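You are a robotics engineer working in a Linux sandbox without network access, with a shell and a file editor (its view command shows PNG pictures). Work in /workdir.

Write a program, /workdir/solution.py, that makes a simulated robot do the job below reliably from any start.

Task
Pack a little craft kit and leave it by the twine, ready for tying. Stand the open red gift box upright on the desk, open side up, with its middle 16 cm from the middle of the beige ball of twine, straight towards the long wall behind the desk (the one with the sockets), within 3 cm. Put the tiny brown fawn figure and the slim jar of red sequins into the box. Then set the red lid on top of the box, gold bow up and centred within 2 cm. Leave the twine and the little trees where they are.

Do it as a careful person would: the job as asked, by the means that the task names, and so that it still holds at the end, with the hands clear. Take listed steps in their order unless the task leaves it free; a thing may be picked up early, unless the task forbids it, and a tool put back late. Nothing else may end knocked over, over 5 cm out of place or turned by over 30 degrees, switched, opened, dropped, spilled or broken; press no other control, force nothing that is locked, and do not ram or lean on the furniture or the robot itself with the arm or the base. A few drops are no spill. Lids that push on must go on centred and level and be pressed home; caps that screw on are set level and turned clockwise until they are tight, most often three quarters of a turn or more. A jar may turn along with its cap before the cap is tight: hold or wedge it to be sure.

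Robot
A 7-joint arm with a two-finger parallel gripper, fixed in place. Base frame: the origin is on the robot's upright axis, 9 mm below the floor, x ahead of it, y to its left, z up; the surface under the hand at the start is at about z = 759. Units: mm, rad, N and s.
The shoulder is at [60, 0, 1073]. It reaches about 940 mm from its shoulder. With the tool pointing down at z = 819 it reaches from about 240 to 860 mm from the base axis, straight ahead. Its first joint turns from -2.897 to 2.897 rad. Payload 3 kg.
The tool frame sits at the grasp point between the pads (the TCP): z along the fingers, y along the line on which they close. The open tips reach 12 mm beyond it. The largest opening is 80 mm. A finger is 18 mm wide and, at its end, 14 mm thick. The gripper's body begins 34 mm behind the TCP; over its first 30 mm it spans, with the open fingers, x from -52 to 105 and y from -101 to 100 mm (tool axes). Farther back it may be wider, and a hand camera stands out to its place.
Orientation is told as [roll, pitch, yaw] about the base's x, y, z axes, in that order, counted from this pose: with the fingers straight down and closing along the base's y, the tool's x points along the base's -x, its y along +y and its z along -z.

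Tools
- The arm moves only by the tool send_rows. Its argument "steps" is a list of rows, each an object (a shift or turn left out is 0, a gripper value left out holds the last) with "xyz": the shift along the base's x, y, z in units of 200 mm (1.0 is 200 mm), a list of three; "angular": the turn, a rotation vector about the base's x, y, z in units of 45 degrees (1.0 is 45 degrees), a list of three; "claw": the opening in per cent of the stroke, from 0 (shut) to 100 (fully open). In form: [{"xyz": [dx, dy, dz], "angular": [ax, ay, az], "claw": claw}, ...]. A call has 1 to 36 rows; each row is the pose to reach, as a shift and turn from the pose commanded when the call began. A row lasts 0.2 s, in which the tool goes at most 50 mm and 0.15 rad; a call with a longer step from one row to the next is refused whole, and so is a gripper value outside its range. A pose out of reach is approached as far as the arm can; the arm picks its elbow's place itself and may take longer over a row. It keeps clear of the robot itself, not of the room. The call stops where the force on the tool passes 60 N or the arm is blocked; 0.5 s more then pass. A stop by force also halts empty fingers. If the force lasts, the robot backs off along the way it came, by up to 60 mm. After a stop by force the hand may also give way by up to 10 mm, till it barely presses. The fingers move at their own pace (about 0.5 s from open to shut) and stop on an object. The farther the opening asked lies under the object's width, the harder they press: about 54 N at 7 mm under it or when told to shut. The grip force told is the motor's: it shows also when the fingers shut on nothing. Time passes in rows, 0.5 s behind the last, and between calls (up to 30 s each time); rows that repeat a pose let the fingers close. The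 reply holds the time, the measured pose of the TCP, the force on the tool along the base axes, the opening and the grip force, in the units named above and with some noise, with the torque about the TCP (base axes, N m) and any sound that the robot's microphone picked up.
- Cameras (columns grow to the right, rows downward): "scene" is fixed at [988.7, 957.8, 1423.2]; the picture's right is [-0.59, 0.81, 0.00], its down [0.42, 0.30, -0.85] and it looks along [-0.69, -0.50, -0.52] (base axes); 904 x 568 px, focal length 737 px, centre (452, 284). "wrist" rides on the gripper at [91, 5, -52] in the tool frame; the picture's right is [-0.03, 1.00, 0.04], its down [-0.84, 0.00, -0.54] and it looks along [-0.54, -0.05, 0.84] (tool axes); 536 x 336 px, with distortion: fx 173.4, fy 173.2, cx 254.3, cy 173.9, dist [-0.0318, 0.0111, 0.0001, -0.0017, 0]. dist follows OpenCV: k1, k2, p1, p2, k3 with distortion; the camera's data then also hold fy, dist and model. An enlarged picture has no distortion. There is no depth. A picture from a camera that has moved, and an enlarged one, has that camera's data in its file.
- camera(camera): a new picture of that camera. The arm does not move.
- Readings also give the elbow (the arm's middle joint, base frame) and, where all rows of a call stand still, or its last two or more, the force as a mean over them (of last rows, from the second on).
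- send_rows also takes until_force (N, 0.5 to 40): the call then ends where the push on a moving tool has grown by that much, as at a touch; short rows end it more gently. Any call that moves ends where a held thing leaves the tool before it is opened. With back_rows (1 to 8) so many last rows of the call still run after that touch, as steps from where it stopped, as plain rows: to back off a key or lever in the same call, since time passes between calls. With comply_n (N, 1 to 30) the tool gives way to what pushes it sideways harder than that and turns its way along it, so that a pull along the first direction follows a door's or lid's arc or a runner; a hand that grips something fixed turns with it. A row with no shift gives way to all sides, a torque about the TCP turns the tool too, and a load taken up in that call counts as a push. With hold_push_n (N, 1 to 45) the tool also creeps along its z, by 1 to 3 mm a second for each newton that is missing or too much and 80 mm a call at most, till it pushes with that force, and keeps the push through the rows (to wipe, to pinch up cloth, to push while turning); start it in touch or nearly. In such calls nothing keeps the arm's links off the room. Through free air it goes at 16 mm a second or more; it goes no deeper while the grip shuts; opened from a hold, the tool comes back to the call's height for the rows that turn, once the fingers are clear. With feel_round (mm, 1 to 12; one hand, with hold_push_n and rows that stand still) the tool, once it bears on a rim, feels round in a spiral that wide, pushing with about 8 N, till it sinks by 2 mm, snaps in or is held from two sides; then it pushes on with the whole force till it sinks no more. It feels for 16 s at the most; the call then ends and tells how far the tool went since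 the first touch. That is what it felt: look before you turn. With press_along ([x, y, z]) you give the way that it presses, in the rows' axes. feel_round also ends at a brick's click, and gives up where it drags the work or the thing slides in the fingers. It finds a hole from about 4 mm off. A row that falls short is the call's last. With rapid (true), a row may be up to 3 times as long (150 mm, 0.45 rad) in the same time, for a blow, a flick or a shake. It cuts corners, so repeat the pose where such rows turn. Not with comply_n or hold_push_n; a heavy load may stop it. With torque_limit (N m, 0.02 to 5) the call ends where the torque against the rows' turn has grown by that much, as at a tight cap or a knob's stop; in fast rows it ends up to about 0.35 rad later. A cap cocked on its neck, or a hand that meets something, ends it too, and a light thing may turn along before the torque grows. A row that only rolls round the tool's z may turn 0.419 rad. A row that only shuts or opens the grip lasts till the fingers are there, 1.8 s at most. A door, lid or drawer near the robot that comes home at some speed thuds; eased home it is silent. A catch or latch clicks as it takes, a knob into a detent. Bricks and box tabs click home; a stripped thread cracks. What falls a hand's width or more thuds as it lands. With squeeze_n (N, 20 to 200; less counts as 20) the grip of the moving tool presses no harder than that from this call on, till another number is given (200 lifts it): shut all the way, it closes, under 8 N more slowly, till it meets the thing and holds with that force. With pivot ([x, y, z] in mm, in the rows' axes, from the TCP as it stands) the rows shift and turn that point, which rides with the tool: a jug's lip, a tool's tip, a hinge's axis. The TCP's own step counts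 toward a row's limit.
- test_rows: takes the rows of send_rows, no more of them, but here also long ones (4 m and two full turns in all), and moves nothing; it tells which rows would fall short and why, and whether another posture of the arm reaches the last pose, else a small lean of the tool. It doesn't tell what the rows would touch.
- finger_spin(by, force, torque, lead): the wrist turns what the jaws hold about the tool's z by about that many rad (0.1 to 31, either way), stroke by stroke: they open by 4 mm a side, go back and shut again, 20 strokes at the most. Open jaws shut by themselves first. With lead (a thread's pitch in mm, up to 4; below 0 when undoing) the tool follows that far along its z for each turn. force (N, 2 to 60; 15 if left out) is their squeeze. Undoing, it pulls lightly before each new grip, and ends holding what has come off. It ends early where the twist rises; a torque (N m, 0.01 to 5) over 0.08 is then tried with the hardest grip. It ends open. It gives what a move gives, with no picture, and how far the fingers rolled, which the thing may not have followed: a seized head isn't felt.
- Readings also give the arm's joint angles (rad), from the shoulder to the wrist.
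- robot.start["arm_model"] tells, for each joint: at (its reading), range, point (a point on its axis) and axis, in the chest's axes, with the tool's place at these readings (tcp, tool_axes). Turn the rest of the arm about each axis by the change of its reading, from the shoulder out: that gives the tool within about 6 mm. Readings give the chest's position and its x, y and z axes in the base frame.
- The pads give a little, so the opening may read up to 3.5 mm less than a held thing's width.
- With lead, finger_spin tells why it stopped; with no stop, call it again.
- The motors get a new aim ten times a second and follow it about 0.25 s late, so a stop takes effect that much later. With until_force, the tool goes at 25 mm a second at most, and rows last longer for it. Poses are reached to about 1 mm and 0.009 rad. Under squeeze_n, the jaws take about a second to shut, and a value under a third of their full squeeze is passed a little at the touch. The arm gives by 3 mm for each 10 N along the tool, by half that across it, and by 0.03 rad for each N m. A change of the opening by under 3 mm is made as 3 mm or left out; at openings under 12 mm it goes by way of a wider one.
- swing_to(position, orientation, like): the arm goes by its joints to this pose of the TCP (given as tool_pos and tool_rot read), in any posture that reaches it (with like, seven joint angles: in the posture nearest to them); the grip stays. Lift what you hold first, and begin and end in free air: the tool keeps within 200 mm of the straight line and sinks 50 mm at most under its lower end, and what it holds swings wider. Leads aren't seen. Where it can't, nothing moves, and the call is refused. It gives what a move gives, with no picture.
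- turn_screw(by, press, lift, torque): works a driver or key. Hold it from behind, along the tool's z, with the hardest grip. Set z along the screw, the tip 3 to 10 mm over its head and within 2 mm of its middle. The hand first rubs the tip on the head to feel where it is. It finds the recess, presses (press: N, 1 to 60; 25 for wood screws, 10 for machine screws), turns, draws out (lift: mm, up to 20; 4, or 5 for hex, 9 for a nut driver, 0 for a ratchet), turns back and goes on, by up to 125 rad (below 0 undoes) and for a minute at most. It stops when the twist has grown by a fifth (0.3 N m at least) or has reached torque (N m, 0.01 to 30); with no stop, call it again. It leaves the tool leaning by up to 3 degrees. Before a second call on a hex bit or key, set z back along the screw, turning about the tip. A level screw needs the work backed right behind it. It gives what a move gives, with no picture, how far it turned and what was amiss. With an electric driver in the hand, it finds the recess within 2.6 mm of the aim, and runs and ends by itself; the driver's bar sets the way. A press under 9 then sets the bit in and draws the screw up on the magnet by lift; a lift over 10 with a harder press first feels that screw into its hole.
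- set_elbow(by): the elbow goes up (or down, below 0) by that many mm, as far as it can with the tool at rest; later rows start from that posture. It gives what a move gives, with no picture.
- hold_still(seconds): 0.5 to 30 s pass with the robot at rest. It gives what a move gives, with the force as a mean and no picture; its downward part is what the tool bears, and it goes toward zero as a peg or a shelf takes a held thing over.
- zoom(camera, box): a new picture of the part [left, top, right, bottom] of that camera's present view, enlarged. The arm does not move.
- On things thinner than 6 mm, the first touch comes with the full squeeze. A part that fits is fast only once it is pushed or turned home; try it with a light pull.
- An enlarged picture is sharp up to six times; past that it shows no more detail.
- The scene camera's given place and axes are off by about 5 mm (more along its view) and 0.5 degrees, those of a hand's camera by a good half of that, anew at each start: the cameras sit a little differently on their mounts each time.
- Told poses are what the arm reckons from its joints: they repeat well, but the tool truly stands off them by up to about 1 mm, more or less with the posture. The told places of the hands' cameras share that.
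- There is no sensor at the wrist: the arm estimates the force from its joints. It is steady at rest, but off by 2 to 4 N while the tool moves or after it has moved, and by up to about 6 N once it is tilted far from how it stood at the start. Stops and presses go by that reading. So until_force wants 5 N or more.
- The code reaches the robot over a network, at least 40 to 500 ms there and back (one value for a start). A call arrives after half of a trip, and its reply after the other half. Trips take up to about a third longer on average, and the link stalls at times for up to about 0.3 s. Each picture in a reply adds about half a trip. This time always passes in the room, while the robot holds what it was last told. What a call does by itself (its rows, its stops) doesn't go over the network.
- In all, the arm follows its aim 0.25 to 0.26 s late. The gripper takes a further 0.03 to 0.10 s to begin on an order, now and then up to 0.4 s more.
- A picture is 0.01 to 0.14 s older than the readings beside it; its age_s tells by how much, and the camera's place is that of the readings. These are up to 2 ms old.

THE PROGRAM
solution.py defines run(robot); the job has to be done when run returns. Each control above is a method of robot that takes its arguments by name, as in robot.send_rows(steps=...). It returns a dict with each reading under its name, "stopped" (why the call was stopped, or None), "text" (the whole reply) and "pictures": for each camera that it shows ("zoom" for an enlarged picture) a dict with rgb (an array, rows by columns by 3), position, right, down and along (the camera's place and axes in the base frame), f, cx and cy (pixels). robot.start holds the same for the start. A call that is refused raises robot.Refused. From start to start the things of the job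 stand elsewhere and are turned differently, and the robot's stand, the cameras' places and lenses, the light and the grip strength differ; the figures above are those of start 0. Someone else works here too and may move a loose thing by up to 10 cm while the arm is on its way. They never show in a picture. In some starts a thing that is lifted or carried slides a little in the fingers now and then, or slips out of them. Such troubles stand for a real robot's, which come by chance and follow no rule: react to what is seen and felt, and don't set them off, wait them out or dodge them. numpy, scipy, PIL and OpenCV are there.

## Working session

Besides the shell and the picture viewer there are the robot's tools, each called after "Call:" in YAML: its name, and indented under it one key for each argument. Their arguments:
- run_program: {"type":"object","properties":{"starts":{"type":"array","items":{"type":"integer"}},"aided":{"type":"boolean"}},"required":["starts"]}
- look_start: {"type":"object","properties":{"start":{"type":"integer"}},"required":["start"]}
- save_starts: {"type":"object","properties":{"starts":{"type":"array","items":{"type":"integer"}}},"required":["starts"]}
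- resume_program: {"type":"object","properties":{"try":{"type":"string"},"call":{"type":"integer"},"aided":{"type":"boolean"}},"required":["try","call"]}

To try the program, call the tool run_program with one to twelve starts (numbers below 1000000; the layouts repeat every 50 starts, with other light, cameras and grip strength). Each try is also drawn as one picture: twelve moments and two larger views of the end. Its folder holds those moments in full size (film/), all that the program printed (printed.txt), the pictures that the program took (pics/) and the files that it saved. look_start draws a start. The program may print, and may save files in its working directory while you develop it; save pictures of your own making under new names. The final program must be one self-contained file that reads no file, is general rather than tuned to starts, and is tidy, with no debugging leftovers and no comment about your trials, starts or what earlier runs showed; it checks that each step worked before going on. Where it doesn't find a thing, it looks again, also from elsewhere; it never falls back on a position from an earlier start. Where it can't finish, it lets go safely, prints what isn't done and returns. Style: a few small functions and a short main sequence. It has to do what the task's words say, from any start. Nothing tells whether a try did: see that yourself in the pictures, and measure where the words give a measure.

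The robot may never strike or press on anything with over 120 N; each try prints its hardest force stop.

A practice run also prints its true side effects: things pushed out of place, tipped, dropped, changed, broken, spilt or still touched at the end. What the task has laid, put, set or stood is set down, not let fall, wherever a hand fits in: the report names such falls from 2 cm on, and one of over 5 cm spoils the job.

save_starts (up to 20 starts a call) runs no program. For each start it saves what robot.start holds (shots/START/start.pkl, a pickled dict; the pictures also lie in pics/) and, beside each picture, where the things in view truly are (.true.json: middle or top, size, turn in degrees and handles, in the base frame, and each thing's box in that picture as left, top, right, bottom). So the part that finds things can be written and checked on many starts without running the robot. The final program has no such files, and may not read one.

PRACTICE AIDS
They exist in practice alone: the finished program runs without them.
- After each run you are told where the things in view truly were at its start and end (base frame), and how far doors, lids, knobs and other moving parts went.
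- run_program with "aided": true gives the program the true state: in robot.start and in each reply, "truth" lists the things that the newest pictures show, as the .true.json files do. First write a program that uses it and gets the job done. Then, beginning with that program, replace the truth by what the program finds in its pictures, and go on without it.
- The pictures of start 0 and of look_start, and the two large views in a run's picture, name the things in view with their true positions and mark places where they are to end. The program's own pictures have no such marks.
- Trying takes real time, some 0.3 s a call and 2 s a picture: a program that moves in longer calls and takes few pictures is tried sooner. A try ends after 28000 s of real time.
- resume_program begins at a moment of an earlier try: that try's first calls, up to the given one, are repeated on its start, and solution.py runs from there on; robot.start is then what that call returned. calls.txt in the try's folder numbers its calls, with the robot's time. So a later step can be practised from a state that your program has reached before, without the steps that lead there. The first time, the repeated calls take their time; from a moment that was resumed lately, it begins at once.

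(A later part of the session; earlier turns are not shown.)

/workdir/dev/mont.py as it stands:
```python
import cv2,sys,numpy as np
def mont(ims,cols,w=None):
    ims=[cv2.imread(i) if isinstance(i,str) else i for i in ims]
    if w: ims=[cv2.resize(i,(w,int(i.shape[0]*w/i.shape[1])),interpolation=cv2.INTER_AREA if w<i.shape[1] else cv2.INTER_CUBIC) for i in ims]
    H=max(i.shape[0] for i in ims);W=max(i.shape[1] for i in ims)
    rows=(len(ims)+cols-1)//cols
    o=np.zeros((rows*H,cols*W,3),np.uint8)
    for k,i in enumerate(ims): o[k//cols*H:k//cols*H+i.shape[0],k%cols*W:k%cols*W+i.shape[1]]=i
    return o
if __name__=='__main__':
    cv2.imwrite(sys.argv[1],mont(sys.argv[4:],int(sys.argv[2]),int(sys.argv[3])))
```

```bash
cd /workdir/dev; cat p5_arm.py p6_job.py; cat tail.py build.py lg.sh
```

```text
# ---------------------------------------------------------------- the arm

class Arm:
    """The robot and its last readings."""

    def __init__(self, robot):
        self.robot, self.mount = robot, np.zeros(6)
        self.taken_from = None    # while it holds a thing, the pose in which it took it
        self.note(robot.start)
        self.lens = View(robot.start["pictures"]["wrist"])
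        self.eye, self.sight = (self.lens.eye - self.place) @ self.axes, self.lens.axes @ self.axes

    def note(self, reply):
        self.place, self.width = np.array(reply["tool_pos"], float), reply["gripper_width"]
        self.axes = Rotation.from_euler("xyz", reply["tool_rot"]).as_matrix() @ FINGERS_DOWN
        self.elbow_is_up = abs(reply["joint angles"][2]) < 0.7
        if self.taken_from and (self.width < 1 or "left the tool" in (reply["stopped"] or "")):
            self.taken_from = None
            raise Setback("a thing slipped out of the fingers")
        return reply["stopped"]

    def twist_to(self, axes):
        return Rotation.from_matrix(axes @ self.axes.T).as_rotvec()

    def follow(self, places, axes, step, **options):
        """Goes straight from place to place, turning on the last stretch."""
        rows = []
        for start, end in zip([self.place, *places], places):
            twist = self.twist_to(axes) if axes is not None and end is places[-1] else np.zeros(3)
            count = min(int(max(np.linalg.norm(end - start) / step, np.linalg.norm(twist) / 0.1)) + 1, 36 - len(rows))
            rows += [dict(xyz=((start + share * (end - start) - self.place) / 200).tolist(),
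                          angular=(share * twist / (np.pi / 4)).tolist()) for share in np.arange(1, count + 1) / count]
        return self.note(self.robot.send_rows(steps=rows, **options))

    def move(self, place, axes=None, step=30, via=()):
        """Goes to a pose through free air."""
        if self.follow([*via, place], axes, step) or np.linalg.norm(place - self.place) > 25:
            raise Setback("the arm did not get where it should")

    def feel(self, place, axes=None, step=5):
        """Goes slowly towards a pose until something is touched; tells how far short it stopped."""
        self.follow([place], axes, step, until_force=6)
        log("  feel", bool(_CALLS[-1][2]["stopped"]), (self.place - place).round(1))
        return np.linalg.norm(place - self.place)

    def swing(self, place, axes):
        """Goes to a pose by the joints, if it can with the elbow up and the wrist unwound."""
        pose = dict(position=place.tolist(), orientation=Rotation.from_matrix(axes @ FINGERS_DOWN).as_euler("xyz").tolist())
        try:
            reply = self.robot.swing_to(**pose, like=np.array(posture(place, axes)[0]).tolist())
        except self.robot.Refused:
            log("swing refused")
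            reply = self.robot.swing_to(**pose)
        if self.note(reply):
            raise Setback("the arm was stopped on its way")

    def grip(self, width, squeeze=20):
        """Opens or shuts the fingers; tells their opening after that."""
        self.note(self.robot.send_rows(steps=[dict(claw=float(width / 0.8))] * 2, squeeze_n=squeeze))
        log("  grip", width, self.width)
        return self.width

    def take(self, name, squeeze=20):
        """Shuts the fingers on a thing and checks its width."""
        least, most = GRIP_WIDTHS[name]
        if not least < self.grip(0, squeeze) < most:
            raise Setback(f"the fingers missed the {name}")
        self.taken_from = self.place, self.axes

    def shed(self, opening):
        """Lets go of a thing, and shuts the fingers again to feel that it does not cling to one."""
        self.taken_from = None
        for _ in range(4):
            self.grip(opening)
            if self.grip(0) < 1:
                break

    def view(self, target=None, half=None):
        """The hand camera's whole view, or the part within `half` of a target."""
        size = np.array(self.lens.open.shape[::-1])
        middle = margin = size / 2
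        if target is not None:
            local = self.sight @ ((target - self.place) @ self.axes - self.eye)
            margin = size * min(half * self.lens.f / max(local[2], 1) / size[1], 0.5)
            middle = np.clip(self.lens.centre + self.lens.f * local[:2] / max(local[2], 1), margin, size - margin)
        box = np.r_[middle - margin, middle + margin].astype(int).tolist()
        view = View(self.robot.zoom(camera="wrist", box=box)["pictures"]["zoom"])
        view.correct(self.mount)
        for block in hand_blocks(self.width)[:7]:
            view.hide(self.place + block.reshape(-1, 3) @ self.axes.T)
        return view


# ---------------------------------------------------------------- looking round

class Bench:
    """The arm at the desk, and what has been seen there."""

    LOOKOUTS = [(30, 420), (200, 420), (370, 300), (260, 95), (150, 70), (30, 70), (30, 245), (200, 245)]
    FARTHER = [(30, 630), (30, 840), (200, 840), (200, 630), (390, 840), (390, 660), (390, 480)]

    def __init__(self, robot):
        self.arm = Arm(robot)
        self.desk = self.box = self.lid = self.twine = None
        self.packed, self.underway = {}, {}    # by name, the poses in which things are let go in the box
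        self.covered = np.array(False)

    def survey(self):
        """Finds the desk and measures how the hand camera sits."""
        scene = View(self.arm.robot.camera(camera="scene")["pictures"]["scene"])
        rays = scene.ray(np.argwhere(scene.red > np.percentile(scene.red, 99))[:, ::-1])
        red = np.median(scene.eye + rays * (ROUGH_DESK_Z + 30 - scene.eye[2]) / rays[:, 2:], 0) - 30 * UP
        self.arm.grip(80)
        views = self.overview(azimuth(red) + np.array([-0.6, -0.15, 0.3, 0.75]))
        self.desk = Desk(views, red)
        middle = self.desk.place(150, 350, 340)
        self.arm.swing(middle, hand_axes(azimuth(middle) + QUARTER))
        views.append(self.arm.view())
        self.first_views = self.close_views = self.scan(self.LOOKOUTS)
        self.arm.mount = find_mount(views + self.close_views)
        self.wide_views = views
        self.refit_desk(red)
        self.arm.mount[2] += self.desk.z - self.touch_desk()
        self.refit_desk(red)

    def refit_desk(self, inside):
        for view in self.wide_views + self.close_views:
            view.correct(self.arm.mount)
        self.desk = Desk(self.wide_views + self.close_views, inside)
        log("mount", self.arm.mount.round(3).tolist(), "desk", self.desk.z.round(1), np.degrees(self.desk.yaw).round(1))

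    def touch_desk(self):
        """The desk's height, felt with the finger tips in the middle of the widest bare patch."""
        floor = grid(self.desk.place(250, self.desk.depth / 2), 480, 5)
        wood = [view.plain() & (view.warm > 0.05) for view in self.wide_views]
        things = (blend(self.wide_views, wood, floor) < 0.55) & ndimage.binary_erosion(self.desk.holds(floor), iterations=4)
        handy = ndimage.binary_erosion(self.desk.holds(floor), iterations=8) & (np.abs(apart(floor, SHOULDER) - 560) < 200)
        spot = floor[peak(ndimage.distance_transform_edt(~things) * handy)]
        log("touch at", self.desk.local(spot).round(), (ndimage.distance_transform_edt(~things) * handy).max() * 5)
        self.travel(spot + 200 * UP, hand_axes(azimuth(spot)))
        self.arm.grip(20)
        self.arm.move(spot + 90 * UP)
        short = self.arm.feel(spot - 4 * UP, step=4)
        height = self.arm.place[2] - 12
        let_go(self, 20)
        if not 4 < short < 28:
            raise Setback("the desk was not felt where it was seen")
        return height

    def overview(self, azimuths):
        views = []
        for yaw in azimuths:
            self.travel(at_height(SHOULDER + 400 * heading(yaw), ROUGH_DESK_Z + 460), hand_axes(yaw))
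            views.append(self.arm.view())
        return views

    def in_the_open(self, place):
        """The nearest place where the hand can turn freely."""
        return place + np.maximum([-np.inf, 230, 230] - self.desk.local(place), 0) @ self.desk.axes

    def travel(self, place, axes):
        """Goes to a pose above the things on the desk; large turns are made well off the wall."""
        arm = self.arm
        if self.desk is None:
            arm.swing(place, axes)
        elif np.linalg.norm(arm.twist_to(axes)) > 0.6 or not arm.elbow_is_up:
            if np.linalg.norm(self.in_the_open(arm.place) - arm.place) > 10:
                arm.move(self.in_the_open(arm.place))
            arm.swing(self.in_the_open(place), axes)
        if np.linalg.norm(place - arm.place) > 3 or np.linalg.norm(arm.twist_to(axes)) > 0.02:
            arm.move(place, axes)

    def look_down(self, place):
        """Brings the camera over a place; for one far off or by the wall, the hand is turned round and leant out."""
        yaw, eye = azimuth(place), at_height(in_range(place, 310, 900), self.desk.z + 260)
        if apart(eye, SHOULDER) > 650 or self.desk.local(eye)[1] < 150:
            axes = hand_axes(yaw + 2.9, 0.55 * heading(yaw))
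        else:
            axes, eye = hand_axes(yaw), eye - 50 * heading(yaw)
        self.travel(eye - axes @ self.arm.eye, axes)

    def scan(self, lookouts):
        views = []
        for lookout in lookouts:
            self.look_down(self.desk.place(*lookout))
            views += [self.arm.view(), self.arm.view(self.desk.place(*lookout), 125)]
        return views

    def inspect(self, place, half):
        """Enlarged views of a place; near the wall, from the three nearest lookouts."""
        if self.desk.local(place)[1] > 280:
            return self.face(place, half)
        views = []
        for lookout in sorted(self.LOOKOUTS, key=lambda lookout: apart(self.desk.place(*lookout), place))[2::-1]:
            self.look_down(self.desk.place(*lookout))
            views.append(self.arm.view(place, half))
        return views

    def check_box(self):
        """Counts a thing that was on its way as packed if something coloured has come onto the box's pale floor."""
        middle = at_height(self.box.top, self.desk.z + BOX_FLOOR)
        floor = grid(middle, BOX_HALF - 7, 1, self.desk.yaw + wrap(self.box.yaw - self.desk.yaw, QUARTER))
        covered = []
        for side in (25, -25):
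            self.look_down(middle + side * heading(azimuth(middle) + QUARTER))
            view = self.arm.view(middle, 110)
            rust = view.sample(view.rust, floor)
            covered.append(rust > np.percentile(rust, 40) + 0.1)
        log("gain", (covered & ~self.covered).sum((1, 2)))
        if (covered & ~self.covered).sum((1, 2)).max() > 25:
            self.packed.update(self.underway)
        self.covered, self.underway = ndimage.maximum_filter(covered, (1, 9, 9)), {}

    def box_is_in_place(self):
        """Whether a glance from where the hand is shows at least three sides of the box's rim where they were."""
        view, box = self.arm.view(self.box.top, 100), self.box
        _, falls = edge_rays(view, -view.rust.clip(0, 0.3), *square_outline([*box.top, box.yaw, box.half], view.eye), 7)
        log("rim", (falls > 0.04).sum(1))
        return np.sum((falls > 0.04).sum(1) > 8) >= 3

    def face(self, place, half):
        """Two views of a place in the open, from the left and from the right."""
        views = []
        for side in (60, -60):
            stand = in_range(place, 340, 760) + side * heading(azimuth(place) + QUARTER)
            self.travel(at_height(stand, self.desk.z + 250), hand_axes(azimuth(place)))
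            views.append(self.arm.view(place, half))
        return views

    def find(self, last, spot, measure):
        """Measures a thing where it was last seen; if it is not there, looks over the desk for it."""
        try:
            return measure(spot(self.wide_views, self.desk) if last is None else last)
        except Setback as e:
            log("refind", e)
            return measure(spot(self.overview(azimuth(self.desk.place(250, self.desk.depth * 0.65)) + np.array([-0.45, 0, 0.45])), self.desk))

    def find_box(self):
        self.box = self.find(self.box, spot_box, lambda box: fit_box(self.face(box.top, 115), box))
        log("box", self.box.top.round(1), np.degrees(self.box.yaw).round(1))
        return self.box

    def find_lid(self):
        def measure(guess):
            views = self.face(guess.top, 120)
            lid = fit_lid(views, guess)
            return lid._replace(yaw=bow_yaw(views, lid) - BOW_TURN)

        self.lid = self.find(self.lid, spot_lid, measure)
        log("lid", self.lid.top.round(1), np.degrees(self.lid.yaw).round(1))
        return self.lid

    def find_goal(self):
        """Where the top of the box belongs."""
        desk = self.desk
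        self.twine = self.find(self.twine, lambda views, _: spot_twine(views, desk, desk.place(300, desk.depth / 2), 480, 2.5),
                               lambda twine: spot_twine(self.face(twine, 70), desk, twine, 40, 1))
        log("twine", self.twine.round(1))
        return at_height(self.twine + TWINE_TO_BOX * desk.to_wall, desk.z + BOX_HEIGHT)

    def examine(self, spot, rough, thing):
        """Measures a likely spot from close by. It counts for more if the first scan did not show it."""
        def patch(step):
            return grid(at_height(thing.middle, self.desk.z), 25 + thing.length / 2, step)

        before, _ = spot(self.first_views, patch(2), apart(patch(2), thing.middle) < 10)
        views = self.inspect(at_height(thing.middle, (thing.middle[2] + self.desk.z) / 2), 30 + thing.length)
        contrast, thing = spot(views, patch(0.7), apart(patch(0.7), thing.middle) < 20)
        log("cand %.2f was %.2f close %.2f" % (rough, before, contrast), self.desk.local(thing.middle).round(), np.degrees(thing.yaw).round(), thing.length)
        return contrast + 0.7 * max(rough - before, 0), thing

    def find_small(self, spot, name):
        """Scans for the jar or the fawn, first by the wall, then farther out."""
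        desk, found, self.close_views = self.desk, [], []
        floor = grid(desk.place(300, desk.depth / 2), desk.depth / 2 + 8, 2, desk.yaw)
        for lookouts in (self.LOOKOUTS, self.FARTHER):
            self.close_views += self.scan(lookouts)
            allowed = np.any([apart(floor, desk.place(*lookout)) < 165 for lookout in lookouts], 0)
            allowed &= desk.holds(floor - 5 * desk.to_wall) & (apart(floor, self.box.top) > 60)
            for _ in range(5):
                rough, thing = spot(self.close_views, floor, allowed)
                allowed &= apart(floor, thing.middle) > 40
                found.append(self.examine(spot, rough, thing))
                if found[-1][0] > 0.55:
                    return found[-1][1]
        if strongest(found)[0] < 0.42:
            raise Setback(f"the {name} was not found")
        return strongest(found)[1]

    def known_heights(self, floor):
        """The heights of the box's walls, the twine and the packed things on a grid of the desk."""
        across = np.abs((floor - self.box.top) @ turn(self.box.yaw * UP))[..., :2].max(-1) - self.box.half
        heights = [BOX_HEIGHT * (np.abs(across - 1) < 2.5), 78 * (apart(floor, self.twine) < 42)]
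        heights += [(place[2] + 9 - self.desk.z) * (apart(floor, place) < 24) for place, *_ in self.packed.values()]
        return np.max(heights, 0)

    def room_round(self, thing):
        floor = grid(at_height(thing.middle, self.desk.z), 200, CELL)
        heights = carve_heights(self.wide_views + self.close_views, self.desk, floor)
        heights[apart(floor, thing.middle) < thing.length / 2 + 7] = 0
        return Room(self.desk, floor, np.maximum(heights, self.known_heights(floor)))


# ---------------------------------------------------------------- the steps

def carry_box(bench, box, goal):
    """Takes the box by a wall, carries it low past the twine and sets it down square to the desk."""
    arm, desk = bench.arm, bench.desk
    twist = wrap(desk.yaw - box.yaw, QUARTER)
    normal = max(heading(box.yaw + QUARTER * np.arange(4)),
                 key=lambda normal: min(apart(box.top + 85 * normal, bench.twine), 90) - normal @ heading(azimuth(box.top)))
    yaw = handy_yaw(yaw_of(normal) + QUARTER, box.top, np.pi)
    wall = (box.half + 1) * normal - 22 * UP
    bench.travel(box.top + wall + 60 * UP, hand_axes(yaw))
    arm.grip(26)
    if arm.feel(box.top + wall) > 8:
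        raise Setback("the fingers did not pass the box's wall")
    arm.take("box", 25)
    abreast = box.top + (goal - box.top) @ desk.to_wall * desk.to_wall
    lift = 40 if (box.top - bench.twine) @ desk.to_wall > 0 and desk.local(box.top)[1] > desk.local(goal)[1] - 20 else 95
    for middle, turned in ((box.top, 0), (abreast, 0), (goal, twist)):
        arm.move(middle + turn(turned * UP) @ wall + lift * UP, hand_axes(yaw + turned), 20)
    arm.feel(arm.place - (lift + 5) * UP)
    bench.box = Square(goal, box.yaw + twist, box.half)
    let_go(bench, 20)


def let_go(bench, opening):
    """Opens the fingers and rises clear of everything."""
    arm = bench.arm
    arm.taken_from = None
    arm.grip(opening)
    arm.move(at_height(arm.place, max(bench.desk.z + 180, arm.place[2])), step=20)
    arm.grip(80)


def place_box(bench):
    goal = bench.find_goal()
    if apart(bench.find_box().top, goal) > 12:
        carry_box(bench, bench.box, goal)
        if apart(bench.find_box().top, goal) > 12:
            raise Setback("the box is not at its place")


def lower_hand(bench, place, axes, opening=None):
    """Comes in from the open and feels straight down to a pose among the things; tells how far short it stopped."""
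    arm, above = bench.arm, place + 135 * UP
    bench.travel(bench.in_the_open(above), axes)
    if opening:
        arm.grip(opening)
    arm.move(above + 20 * UP - 25 * bench.desk.to_wall)
    arm.feel(above, axes)
    arm.feel(place + 20 * UP, axes)
    return arm.feel(place, axes)


def take(bench, name, grasp):
    """Grips the jar or the fawn; for a thing that lies flat, the finger tips go right down to the desk."""
    if lower_hand(bench, grasp.place, grasp.axes, grasp.opening) > 5:
        raise Setback(f"the hand met something on its way to the {name}")
    if np.min(grasp.place[2] + hand_balls(grasp.opening)[:, :3] @ grasp.axes[2]) < bench.desk.z + 2.5:
        bench.arm.feel(grasp.place - 4 * UP, grasp.axes, 1)
    bench.arm.take(name)


def stow(bench, name, release):
    """Brings the thing in the hand down into the box, lets it go and looks that it is there."""
    arm = bench.arm
    bench.travel(release.place + 125 * UP, release.axes)
    if not bench.box_is_in_place():
        raise Setback("the box has been moved")
    if arm.feel(release.place, release.axes) > 25:
        raise Setback(f"the {name} did not go into the box")
    bench.underway = {name: release._replace(place=arm.place)}
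    if name == "fawn":
        arm.shed(release.opening)
    let_go(bench, release.opening)
    bench.check_box()
    if name not in bench.packed:
        raise Setback(f"the {name} is not to be seen in the box")


def pack(bench, name, thing, room, grasp):
    if grasp.gap < -4:
        raise Setback(f"the hand has no room to take the {name}")
    floor = grid(at_height(bench.box.top, bench.desk.z), 200, CELL)
    release = plan_release(floor, bench.known_heights(floor), bench.box, thing, grasp)
    *via, out = plan_lift(room, grasp, release.place)
    take(bench, name, grasp)
    bench.underway = {name: release}
    bench.arm.move(out, step=25, via=via)
    stow(bench, name, release)


def pack_jar(bench):
    place_box(bench)
    if "jar" not in bench.packed:
        jar = bench.find_small(spot_jar, "jar")
        room = bench.room_round(jar)
        pack(bench, "jar", jar, room, plan_grasp(room, jar, JAR_OPENING, 150))


def rake(bench, room, fawn):
    """Borrows the jar from the box to push the fawn a little way towards where the hand can take it."""
    arm, grasp = bench.arm, bench.packed["jar"]
    foot = (at_height(grasp.place, bench.desk.z + BOX_FLOOR) - grasp.place) @ grasp.axes
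    first, last, axes = plan_stroke(room, fawn, roomy_spot(room, fawn, FAWN_OPENING), foot, UP @ grasp.axes)
    take(bench, "jar", grasp)
    bench.underway, bench.covered = {"jar": bench.packed.pop("jar")}, np.array(False)
    arm.move(grasp.place + 130 * UP, step=25)
    if lower_hand(bench, first - 5 * UP, axes) < 12:
        arm.move(arm.place + 1.5 * UP)
        arm.feel(at_height(last, arm.place[2]), axes, 4)
    back = arm.place + 5 * unit(first - last) + 5 * UP
    arm.move(back + 130 * UP, step=25, via=[back])
    stow(bench, "jar", grasp)


def pack_fawn(bench):
    pack_jar(bench)
    for strokes_left in range(STROKES, -1, -1):
        if "fawn" in bench.packed:
            break
        fawn = bench.find_small(spot_fawn, "fawn")
        room = bench.room_round(fawn)
        grasp = plan_grasp(room, fawn, FAWN_OPENING, 12)
        if grasp.gap < 1 and strokes_left:
            rake(bench, room, fawn)
        else:
            pack(bench, "fawn", fawn, room, grasp)


def take_lid(bench, lid, box):
    """Lifts the lid by the bow's knot; tells the middle of its mouth in the tool frame and the axes that square it."""
    arm, top = bench.arm, at_height(lid.top, bench.desk.z + LID_HEIGHT)
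    floor = grid(at_height(top, bench.desk.z), 200, CELL)
    axes, twist = plan_lid(Room(bench.desk, floor, bench.known_heights(floor)), lid, box)
    knot = top + 10 * axes[:, 2] * [1, 1, 0]
    bench.travel(knot + 130 * UP, axes)
    arm.grip(40)
    arm.move(knot + 75 * UP)
    if not 2 < arm.feel(knot + 5 * UP, axes) < 14:
        raise Setback("the fingers missed the lid")
    arm.move(arm.place + 2 * UP)
    arm.take("lid", 30)
    hang = arm.place[2] - top[2]
    arm.move(arm.place + 130 * UP, step=20)
    bench.travel(arm.place, turn(twist * UP) @ axes)
    held = fit_lid([arm.view()], Square(arm.place - hang * UP, lid.yaw + twist, LID_HALF))
    log("held", (held.top - arm.place + hang * UP).round(1), np.degrees(held.yaw - lid.yaw - twist).round(1), held.half.round(1))
    mouth = (at_height(held.top, arm.place[2] - hang - LID_HEIGHT) - arm.place) @ arm.axes
    return mouth, turn(wrap(box.yaw - held.yaw, QUARTER) * UP) @ arm.axes


def seat_lid(bench, box, mouth, level):
    """Hooks one corner of the tilted lid over the box, nudges the box into it, levels the lid and presses it home."""
    arm = bench.arm
    corner = min(heading(box.yaw + QUARTER * np.arange(0.5, 4)), key=lambda way: way @ bench.desk.axes[:2].sum(0))
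    past_twine = at_height(bench.twine - 125 * bench.desk.axes[0], arm.place[2])
    arm.move(box.top + 8 * corner + 33 * UP - level @ mouth, level, via=[past_twine])
    for aside, height, tilt in ((8, 25, 0.17), (8, 5, 0.17), (-6, 5, 0.17), (-9, -3, 0), (-9, -32, 0)):
        axes = turn(tilt * np.cross(UP, corner)) @ level
        short = arm.feel(box.top + aside * corner + height * UP - axes @ mouth, axes, 3)
    if short > 11:
        raise Setback("the lid did not go on")


def close_box(bench):
    place_box(bench)
    box = bench.box
    seat_lid(bench, box, *take_lid(bench, bench.find_lid(), box))
    let_go(bench, 40)
    lid = fit_lid(bench.face(box.top, 120), Square(box.top + 2 * UP, box.yaw, LID_HALF))
    log("closed", (lid.top - box.top).round(1), lid.half.round(1))


def recover(bench):
    """Puts back what the hand still holds and brings the hand up."""
    arm = bench.arm
    if arm.taken_from:
        place, axes = arm.taken_from
        arm.move(at_height(arm.place, max(arm.place[2], place[2] + 140)), step=15)
        bench.travel(place + 140 * UP, axes)
        arm.feel(place, axes)
    if bench.desk:
        let_go(bench, min(arm.width + 14, 80))
    if bench.underway:
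        bench.check_box()


STEPS = [("look over the desk", Bench.survey), ("stand the box by the twine", place_box),
         ("put the jar into the box", pack_jar), ("put the fawn into the box", pack_fawn),
         ("set the lid on the box", close_box)]


def attempt(bench, step):
    """Does a step; after a setback, frees the hand and tries anew. Tells whether it worked."""
    for tried in range(TRIES):
        try:
            if tried:
                recover(bench)
            step(bench)
            return True
        except (Setback, bench.arm.robot.Refused) as setback:
            print(f"Setback: {setback}.")
    return False


def run(robot):
    bench = Bench(robot)
    for index, (_, step) in enumerate(STEPS):
        if not attempt(bench, step):
            attempt(bench, recover)
            print("Not done: " + "; ".join(name for name, _ in STEPS[index:]) + ".")
            return
    print("The kit is packed.")

import pickle, traceback, builtins
_LOG, _CALLS = [], []
def log(*a): _LOG.append(f"[{len(_CALLS)}] " + " ".join(map(str, a)))
def print(*a): log(*a); builtins.print(*a)
class _Rec:
    def __init__(s, r): s.r = r; s.start = r.start; s.Refused = r.Refused
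    def __getattr__(s, n):
        def f(**k):
            if len(_CALLS) > 1500: raise RuntimeError("too many calls")
            try: o = getattr(s.r, n)(**k)
            except s.Refused as e:
                _CALLS.append((n, k, str(e))); raise
            _CALLS.append((n, k, o)); return o
        return f
_run = run
def run(robot):
    try: _run(_Rec(robot))
    except Exception: log(traceback.format_exc()); print(traceback.format_exc()[-120:])
    open("log.txt", "w").write("\n".join(_LOG) + "\n")
    pickle.dump((robot.start, _CALLS), open("log.pkl", "wb"))
import glob,sys,re
src=''.join(open(f).read() for f in sorted(glob.glob('/workdir/dev/p[0-9]_*.py')))
if 'final' in sys.argv:
    src=''.join(l for l in src.splitlines(True) if not re.match(r'\s*(log\(|\w+\.dbg =)',l))
else:
    for a in sys.argv[1:]: src+='\n'+open(a).read()
    src+=open('/workdir/dev/tail.py').read()
open('/workdir/solution.py','w').write(src)
#!/bin/bash
# log without routine lines
grep -v -E '^\[[0-9]+\]   (feel False|grip [1-9])|mount|touch at|twine|\] box ' /workdir/runs/$1/log.txt | sed 's/  */ /g' | tr '\n' ';' | fold -w 4000; echo
```

```bash
cd /workdir/dev; ./lg.sh 027_start15; ./lg.sh 027_start8; cat replay.py; cat pics.py; cat calls.py; cat ed.py
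```

```text
[49] feel True [ 0.9 -0. 21.2];[65] grip 0 3.0;[69] feel True [0.4 0.9 7.1];[120] cand 0.48 was 0.47 close 0.77 [306. 82. 75.] 0.0 29.0;[120] grasp gap 12.7 mid [-0. 0. 6.] lean 29 roll -0.01 along 0.97;[120] release rise [0.8] z [ 0.35 0.34 -0.88] [-33. 7. -25.];[120] lift 25;[128] grip 0 27.6;[133] rim [ 3 27 30 13];[134] feel True [-0.9 0.5 5.8];[143] gain [ 21 188];[187] cand 0.18 was 0.14 close 0.53 [284. 35. 15.] 52.0 21.0;[187] grasp gap -20.2 mid [ 6. 3. 12.] lean 44 roll -0.20 along 0.66;[187] roomy [165. 70. 15.] [10.7];[187] stroke [ 1.98 -0.16 0.8 -2.12 34. 59.99] [26.] [6.1 0. 0.4] tilt 19.0 to [226. 49. 15.];[195] grip 0 27.6;[209] rim [ 2 26 30 14];[219] gain [ 17 176];[256] cand 0.17 was 0.00 close 0.05 [517. 361. 25.] 46.0 21.0;[260] cand 0.13 was 0.00 close 0.10 [381. 402. 25.] 172.0 21.0;[264] cand 0.13 was 0.00 close 0.17 [383. 453. 25.] 120.0 21.0;[271] cand 0.12 was 0.00 close 0.32 [262. 70. 4.] 40.0 21.0;[277] cand 0.12 was 0.12 close 0.31 [396. 146. 25.] 46.0 21.0;[307] cand 0.11 was 0.23 close 0.16 [339. 764. 25.] 69.0 21.0;[311] cand 0.09 was 0.00 close 0.04 [388. 909. 25.] 103.0 21.0;[315] cand 0.09 was 0.05 close 0.05 [376. 498. 25.] 40.0 21.0;[319] cand 0.08 was 0.00 close 0.28 [490. 596. 4.] 34.0 21.0;[323] cand 0.07 was 0.00 close 0.08 [380. 404. 25.] 6.0 21.0;[323] Setback: the fawn was not found.;[369] cand 0.19 was 0.00 close 0.04 [504. 361. 25.] 46.0 21.0;[373] cand 0.13 was 0.00 close 0.18 [383. 453. 25.] 120.0 21.0;[377] cand 0.13 was 0.00 close 0.10 [381. 402. 25.] 172.0 21.0;[384] cand 0.12 was 0.00 close 0.32 [261. 70. 4.] 40.0 21.0;[390] cand 0.12 was 0.12 close 0.32 [396. 147. 25.] 46.0 21.0;[420] cand 0.12 was 0.00 close 0.04 [388. 909. 25.] 103.0 21.0;[424] cand 0.11 was 0.23 close 0.15 [339. 764. 25.] 69.0 21.0;[428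] cand 0.10 was 0.05 close 0.05 [376. 497. 25.] 46.0 21.0;[432] cand 0.09 was 0.00 close 0.34 [493. 597. 4.] 29.0 21.0;[436] cand 0.07 was 0.00 close 0.08 [380. 404. 25.] 6.0 21.0;[436] Setback: the fawn was not found.;[482] cand 0.17 was 0.00 close 0.05 [518. 361. 25.] 46.0 21.0;[489] cand 0.13 was 0.12 close 0.31 [396. 146. 25.] 46.0 21.0;[495] cand 0.13 was 0.00 close 0.31 [261. 70. 4.] 40.0 21.0;[500] cand 0.13 was 0.00 close 0.17 [383. 452. 25.] 126.0 21.0;[504] cand 0.13 was 0.00 close 0.10 [381. 402. 25.] 172.0 21.0;[532] cand 0.11 was 0.23 close 0.15 [340. 764. 25.] 69.0 21.0;[536] cand 0.10 was 0.00 close 0.04 [388. 909. 25.] 103.0 21.0;[540] cand 0.09 was 0.05 close 0.05 [376. 497. 25.] 52.0 21.0;[544] cand 0.08 was 0.00 close 0.34 [496. 599. 4.] 29.0 21.0;[548] cand 0.08 was 0.19 close 0.05 [430. 628. 4.] 86.0 21.0;[548] Setback: the fawn was not found.;[594] cand 0.17 was 0.00 close 0.05 [523. 361. 25.] 46.0 21.0;[601] cand 0.13 was 0.00 close 0.32 [262. 70. 4.] 34.0 21.0;[606] cand 0.13 was 0.00 close 0.10 [381. 402. 25.] 172.0 21.0;[610] cand 0.13 was 0.00 close 0.18 [383. 453. 25.] 126.0 21.0;[617] cand 0.12 was 0.13 close 0.08 [387. 211. 4.] 86.0 21.0;[647] cand 0.11 was 0.00 close 0.04 [388. 909. 25.] 97.0 21.0;[651] cand 0.11 was 0.23 close 0.15 [340. 764. 25.] 69.0 21.0;[655] cand 0.09 was 0.05 close 0.05 [376. 497. 25.] 52.0 21.0;[659] cand 0.07 was 0.00 close 0.03 [497. 597. 4.] 29.0 21.0;[663] cand 0.07 was 0.00 close 0.01 [454. 867. 4.] 155.0 21.0;[663] Setback: the fawn was not found.;[709] cand 0.17 was 0.00 close 0.05 [526. 362. 25.] 46.0 21.0;[713] cand 0.13 was 0.00 close 0.10 [381. 402. 25.] 172.0 21.0;[720] cand 0.13 was 0.00 close 0.32 [261. 70. 4.] 40.0 21.0;[725] cand 0.13 was 0.00 close 0.19 [383. 453. 25.] 120.0 21.0;[732] cand 0.12 was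 0.12 close 0.31 [396. 146. 25.] 46.0 21.0;[762] cand 0.11 was 0.23 close 0.15 [340. 764. 25.] 69.0 21.0;[766] cand 0.10 was 0.00 close 0.04 [388. 909. 25.] 103.0 21.0;[770] cand 0.10 was 0.05 close 0.05 [376. 514. 25.] 52.0 21.0;[774] cand 0.07 was 0.00 close 0.05 [275. 945. 4.] 63.0 21.0;[778] cand 0.07 was 0.00 close 0.34 [492. 597. 4.] 29.0 21.0;[778] Setback: the fawn was not found.;[781] Not done: pu
t the fawn into the box; set the lid on the box.;
[49] feel True [ 0.5 0.2 16.7];[65] grip 0 3.0;[69] feel True [ 0. -0.1 5. ];[120] cand 0.58 was 0.57 close 0.51 [349. 168. 14.] 138.0 60;[126] cand 0.54 was 0.49 close 0.82 [298. 95. 75.] 0.0 29.0;[126] grasp gap 12.5 mid [-0. 0. 6.] lean 22 roll 0.00 along 0.96;[126] release rise [0.] z [-0.27 0.27 -0.93] [ -7. -36. -26.];[126] lift 25;[134] grip 0 27.6;[137] rim [30 2 30 30];[138] feel True [0.3 0.4 5.6];[147] gain [166 0];[191] cand 0.39 was 0.31 close 0.68 [286. 41. 15.] 69.0 21.0;[191] grasp gap -5.7 mid [-4. -2. 13.] lean 42 roll 0.14 along 0.47;[191] roomy [161. 55. 15.] [9.2];[191] stroke [-4.42e+00 -3.00e-02 7.40e-01 -2.32e+00 3.40e+01 6.00e+01] [25.6] [7.1 0. 1. ] tilt 22.0 to [226. 43. 15.];[199] grip 0 27.6;[213] rim [30 4 30 30];[223] gain [167 0];[260] cand 0.33 was 0.32 close 0.29 [393. 147. 25.] 52.0 21.0;[265] cand 0.30 was 0.28 close 0.34 [109. 288. 4.] 52.0 21.0;[272] cand 0.24 was 0.00 close 0.46 [252. 15. 4.] 143.0 21.0;[272] grasp gap -17.5 mid [-2. -1. 14.] lean 62 roll 0.02 along 0.31;[272] roomy [162. 58. 4.] [10.8];[272] stroke [ 2.38 -0.17 0.69 -2.31 34. 60. ] [29.2] [6. 0. 0.6] tilt 24.0 to [192. 18. 4.];[280] grip 0 27.4;[291] rim [30 4 30 30];[301] gain [171 0];[338] cand 0.31 was 0.31 close 0.29 [393. 148. 25.] 52.0 21.0;[343] cand 0.30 was 0.28 close 0.35 [109. 288. 4.] 52.0 21.0;[347] cand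 0.21 was 0.00 close 0.05 [243. 460. 25.] 40.0 21.0;[354] cand 0.20 was 0.00 close 0.47 [203. 36. 4.] 143.0 21.0;[354] grasp gap -3.5 mid [ 1. -0. 10.] lean 19 roll -0.01 along 0.41;[354] roomy [114. 76. 4.] [11.8];[354] stroke [-4.27 -0.12 0.6 -1.96 34. 60. ] [33.3] [6.7 0. 0.1] tilt 14.0 to [148. 59. 4.];[362] grip 0 27.4;[373] rim [30 6 30 30];[383] gain [167 0];[420] cand 0.28 was 0.32 close 0.29 [393. 148. 25.] 52.0 21.0;[425] cand 0.28 was 0.28 close 0.34 [109. 288. 4.] 52.0 21.0;[432] cand 0.26 was 0.00 close 0.46 [165. 67. 4.] 40.0 21.0;[432] grasp gap 3.0 mid [-0. -0. 10.] lean 4 roll -0.03 along 0.97;[432] release rise [53.9] z [-0. 0. -1.] [ -0. 1. -42.];[441] grip 0 19.0;[444] rim [30 17 30 30];[447] grip 0 0.0;[456] gain [94 74];[469] lid [451.3 225.6 784.4] 115.8;[469] lid plan 13.6 [ 0. 0. -1.] -1.24;[474] feel True [ 0.3 -0.1 7.2];[476] grip 0 0.0;[476] Setback: the fingers missed the lid.;[492] refind the lid was not found;[502] lid [521.9 295.2 785.4] 116.8;[502] lid plan 13.6 [ 0. 0. -1.] -1.26;[507] feel True [-0.1 0.3 7. ];[509] grip 0 17.6;[514] held [-0.7 -0.3 0.6] -0.2 68.5;[520] feel True [0. 0.2 4.4];[527] closed [10.1 0.3 2.5] 69.5;[527] The kit is packed.;
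from harness import *
class Stop(BaseException): pass
class Replay:
    class Refused(Exception): pass
    def __init__(s,name,stop):
        s.start,s.C=pickle.load(open(glob.glob(f'/workdir/runs/{name}')[0]+'/log.pkl','rb')); s.i=0; s.stop=stop
def getlog(name): return pickle.load(open(glob.glob(f'/workdir/runs/{name}')[0]+'/log.pkl','rb'))
def getmount(name):
    import re
    return np.array(eval(re.findall(r'mount (\[.*?\])',open(glob.glob(f'/workdir/runs/{name}')[0]+'/log.txt').read())[-1]))
def getviews(name,idx):
    st,C=getlog(name); m=getmount(name); out=[]
    for i,(n,k,o) in enumerate(C,1):
        if isinstance(o,str): continue
        if 'tool_pos' in o: p=np.array(o['tool_pos']); R=Rotation.from_euler('xyz',o['tool_rot']).as_matrix()@FINGERS_DOWN; w=o['gripper_width']
        if n=='zoom' and i in idx:
            v=View(o['pictures']['zoom']); v.correct(m); v.p,v.R,v.i=p,R,i
            for b in hand_blocks(w)[:7]: v.hide(p+b.reshape(-1,3)@R.T)
            out.append(v)
    return out
def draw(v,P,k=2,col=(0,255,0),im=None):
    if im is None: im=cv2.resize((v.rgb[...,::-1]*(.5+.5*v.open[...,None])).astype(np.uint8),None,fx=k,fy=k,interpolation=cv2.INTER_CUBIC)
    for u in v.pixel(P.reshape(-1,3)): cv2.circle(im,tuple(((u+.5)*k).astype(int).tolist()),1,col,-1)
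    return im

def scene(name,s,last):
    """desk, views (wide + latest scan before call `last`) of a recorded run"""
    st,C=getlog(name); L,T=load(s%50); d=true_desk(T)
    z=[i for i,c in enumerate(C,1) if c[0]=='zoom' and i<=last]
    return d,T,getviews(name,z[:5]+z[-19:-3]),getviews(name,z[-3:])
def hmap(H,k=3): return cv2.resize(cv2.applyColorMap((H*2).clip(0,255).astype(np.uint8),cv2.COLORMAP_TURBO),None,fx=k,fy=k,interpolation=0)
import pickle,sys,glob,numpy as np,cv2
from mont import mont
ims=[]
for a in sys.argv[2:]:
    if 'start' in a: st,C=pickle.load(open(glob.glob(f'/workdir/runs/{a}')[0]+'/log.pkl','rb')); continue
    lo,hi=(list(map(int,a.split('-')))*2)[:2] if '-' in a else (int(a),int(a))
    for i in range(lo,hi+1):
        n,k,o=C[i-1]
        if n in('zoom','camera'):
            im=np.ascontiguousarray(list(o['pictures'].values())[0]['rgb'][...,::-1]); cv2.putText(im,str(i),(5,20),0,.6,(255,0,0),2); ims.append(im)
cv2.imwrite('/tmp/a.png',mont(ims,int(sys.argv[1]),min(536,1600//int(sys.argv[1]))))
import pickle,sys,glob,numpy as np
d=glob.glob(f'/workdir/runs/{sys.argv[1]}')[0]
st,C=pickle.load(open(d+'/log.pkl','rb'))
a,b=(int(sys.argv[2]),int(sys.argv[3])) if len(sys.argv)>2 else (0,9999)
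for i,(n,k,o) in enumerate(C,1):
    if not a<=i<=b or n=='zoom': continue
    if isinstance(o,str): print(i,n,o); continue
    print(i,n[:5],len(k.get('steps',[])),(np.array(k['steps'][-1].get('xyz',0))*200).round() if 'steps' in k else '',o.get('tool_pos'),'w',o.get('gripper_width'),'F',o.get('wrist_force'),'q',np.round(o.get('joint angles',0),1).tolist(),(o.get('stopped') or '')[:50])
def sub(f,*pairs):
    s=open('/workdir/dev/'+f).read()
    for a,b in zip(pairs[::2],pairs[1::2]):
        assert s.count(a)==1,(s.count(a),a)
        s=s.replace(a,b)
    open('/workdir/dev/'+f,'w').write(s)
def cut(f,start,end,new):
    s=open('/workdir/dev/'+f).read(); i=s.index(start); j=s.index(end,i+1) if end else len(s)
    open('/workdir/dev/'+f,'w').write(s[:i]+new+s[j:])
```

```bash
cd /workdir/dev; python3 pics.py 3 027_start15 265-271 027_start8 266-272 348-354 426-432
```

```text
(no output)
```

View /tmp/a.png

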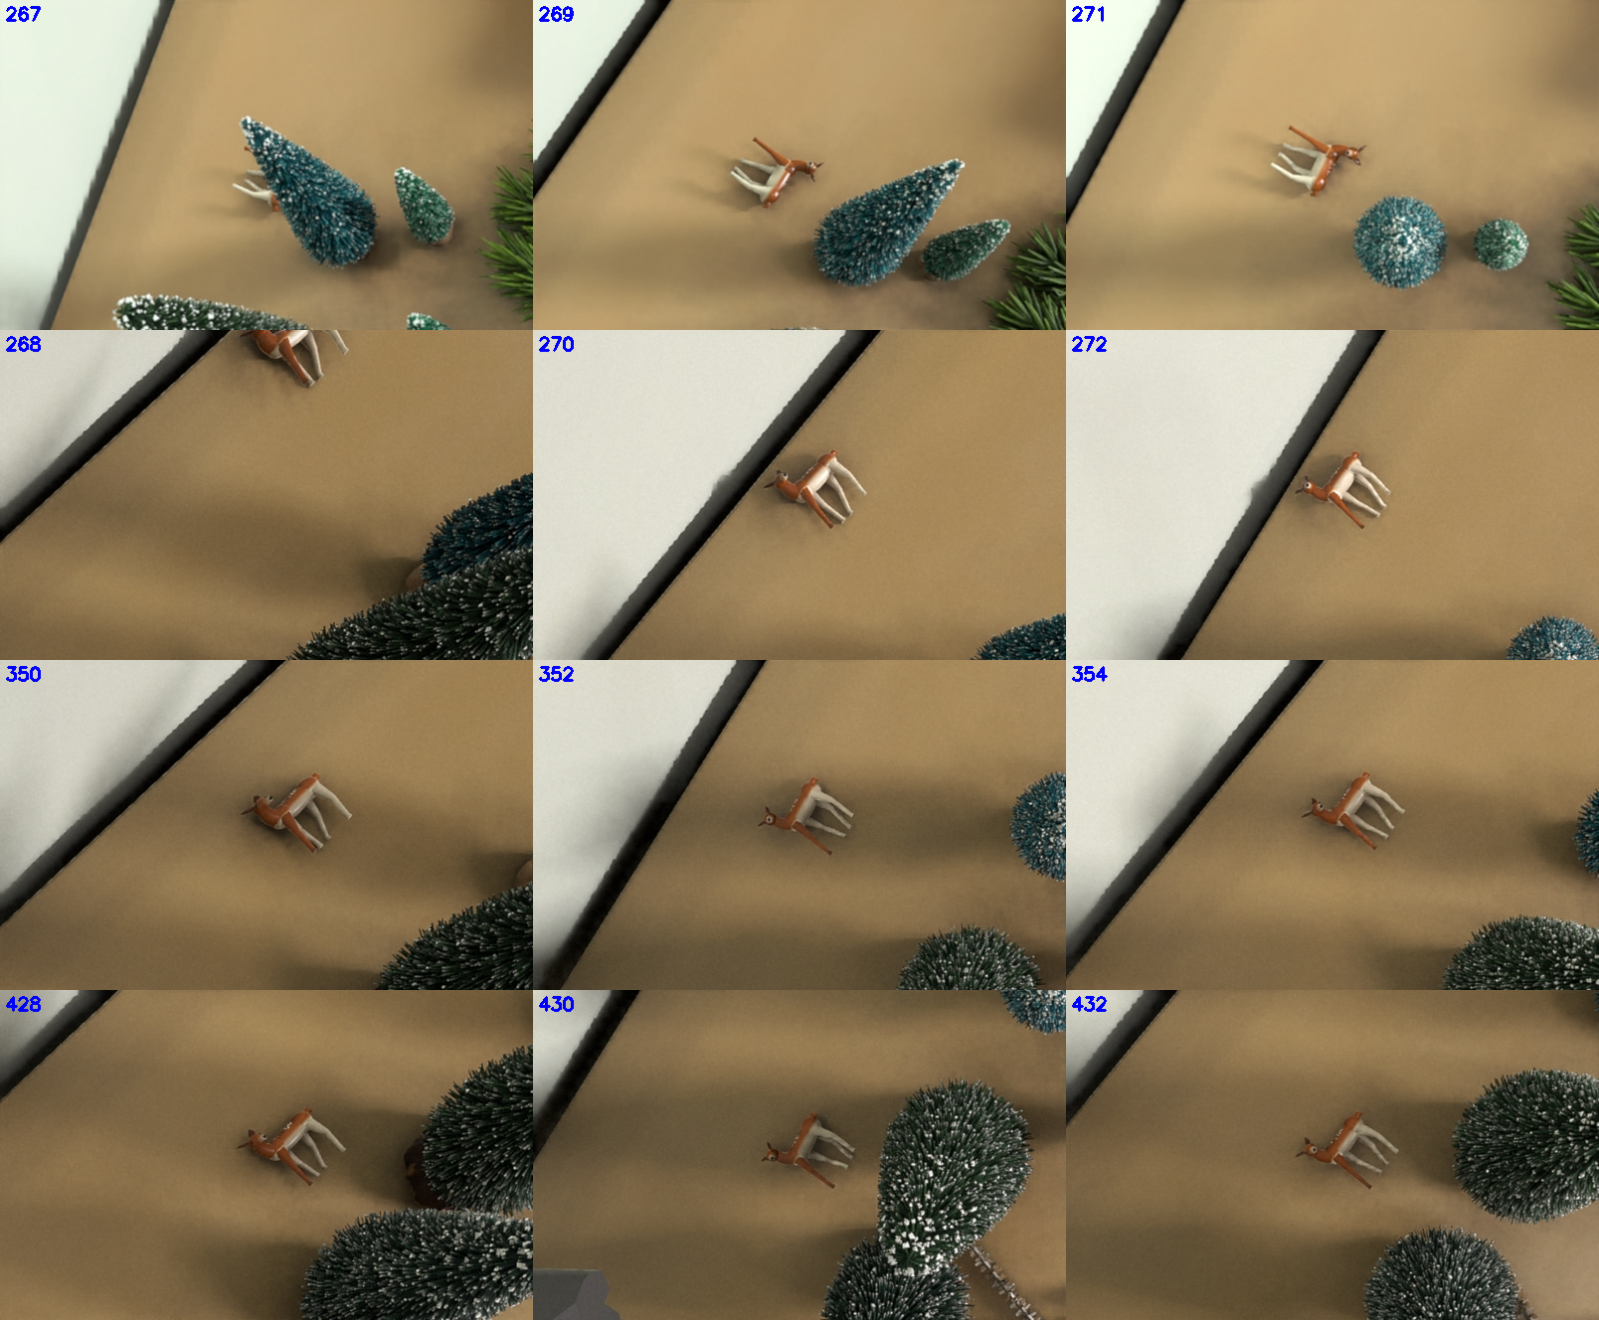

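```bash
cd /workdir/dev; python3 pics.py 4 027_start15 256 260 264 273-277 307 311 315 317-319 548 617 663 027_start8 261-265 347
```

```text
(no output)
```

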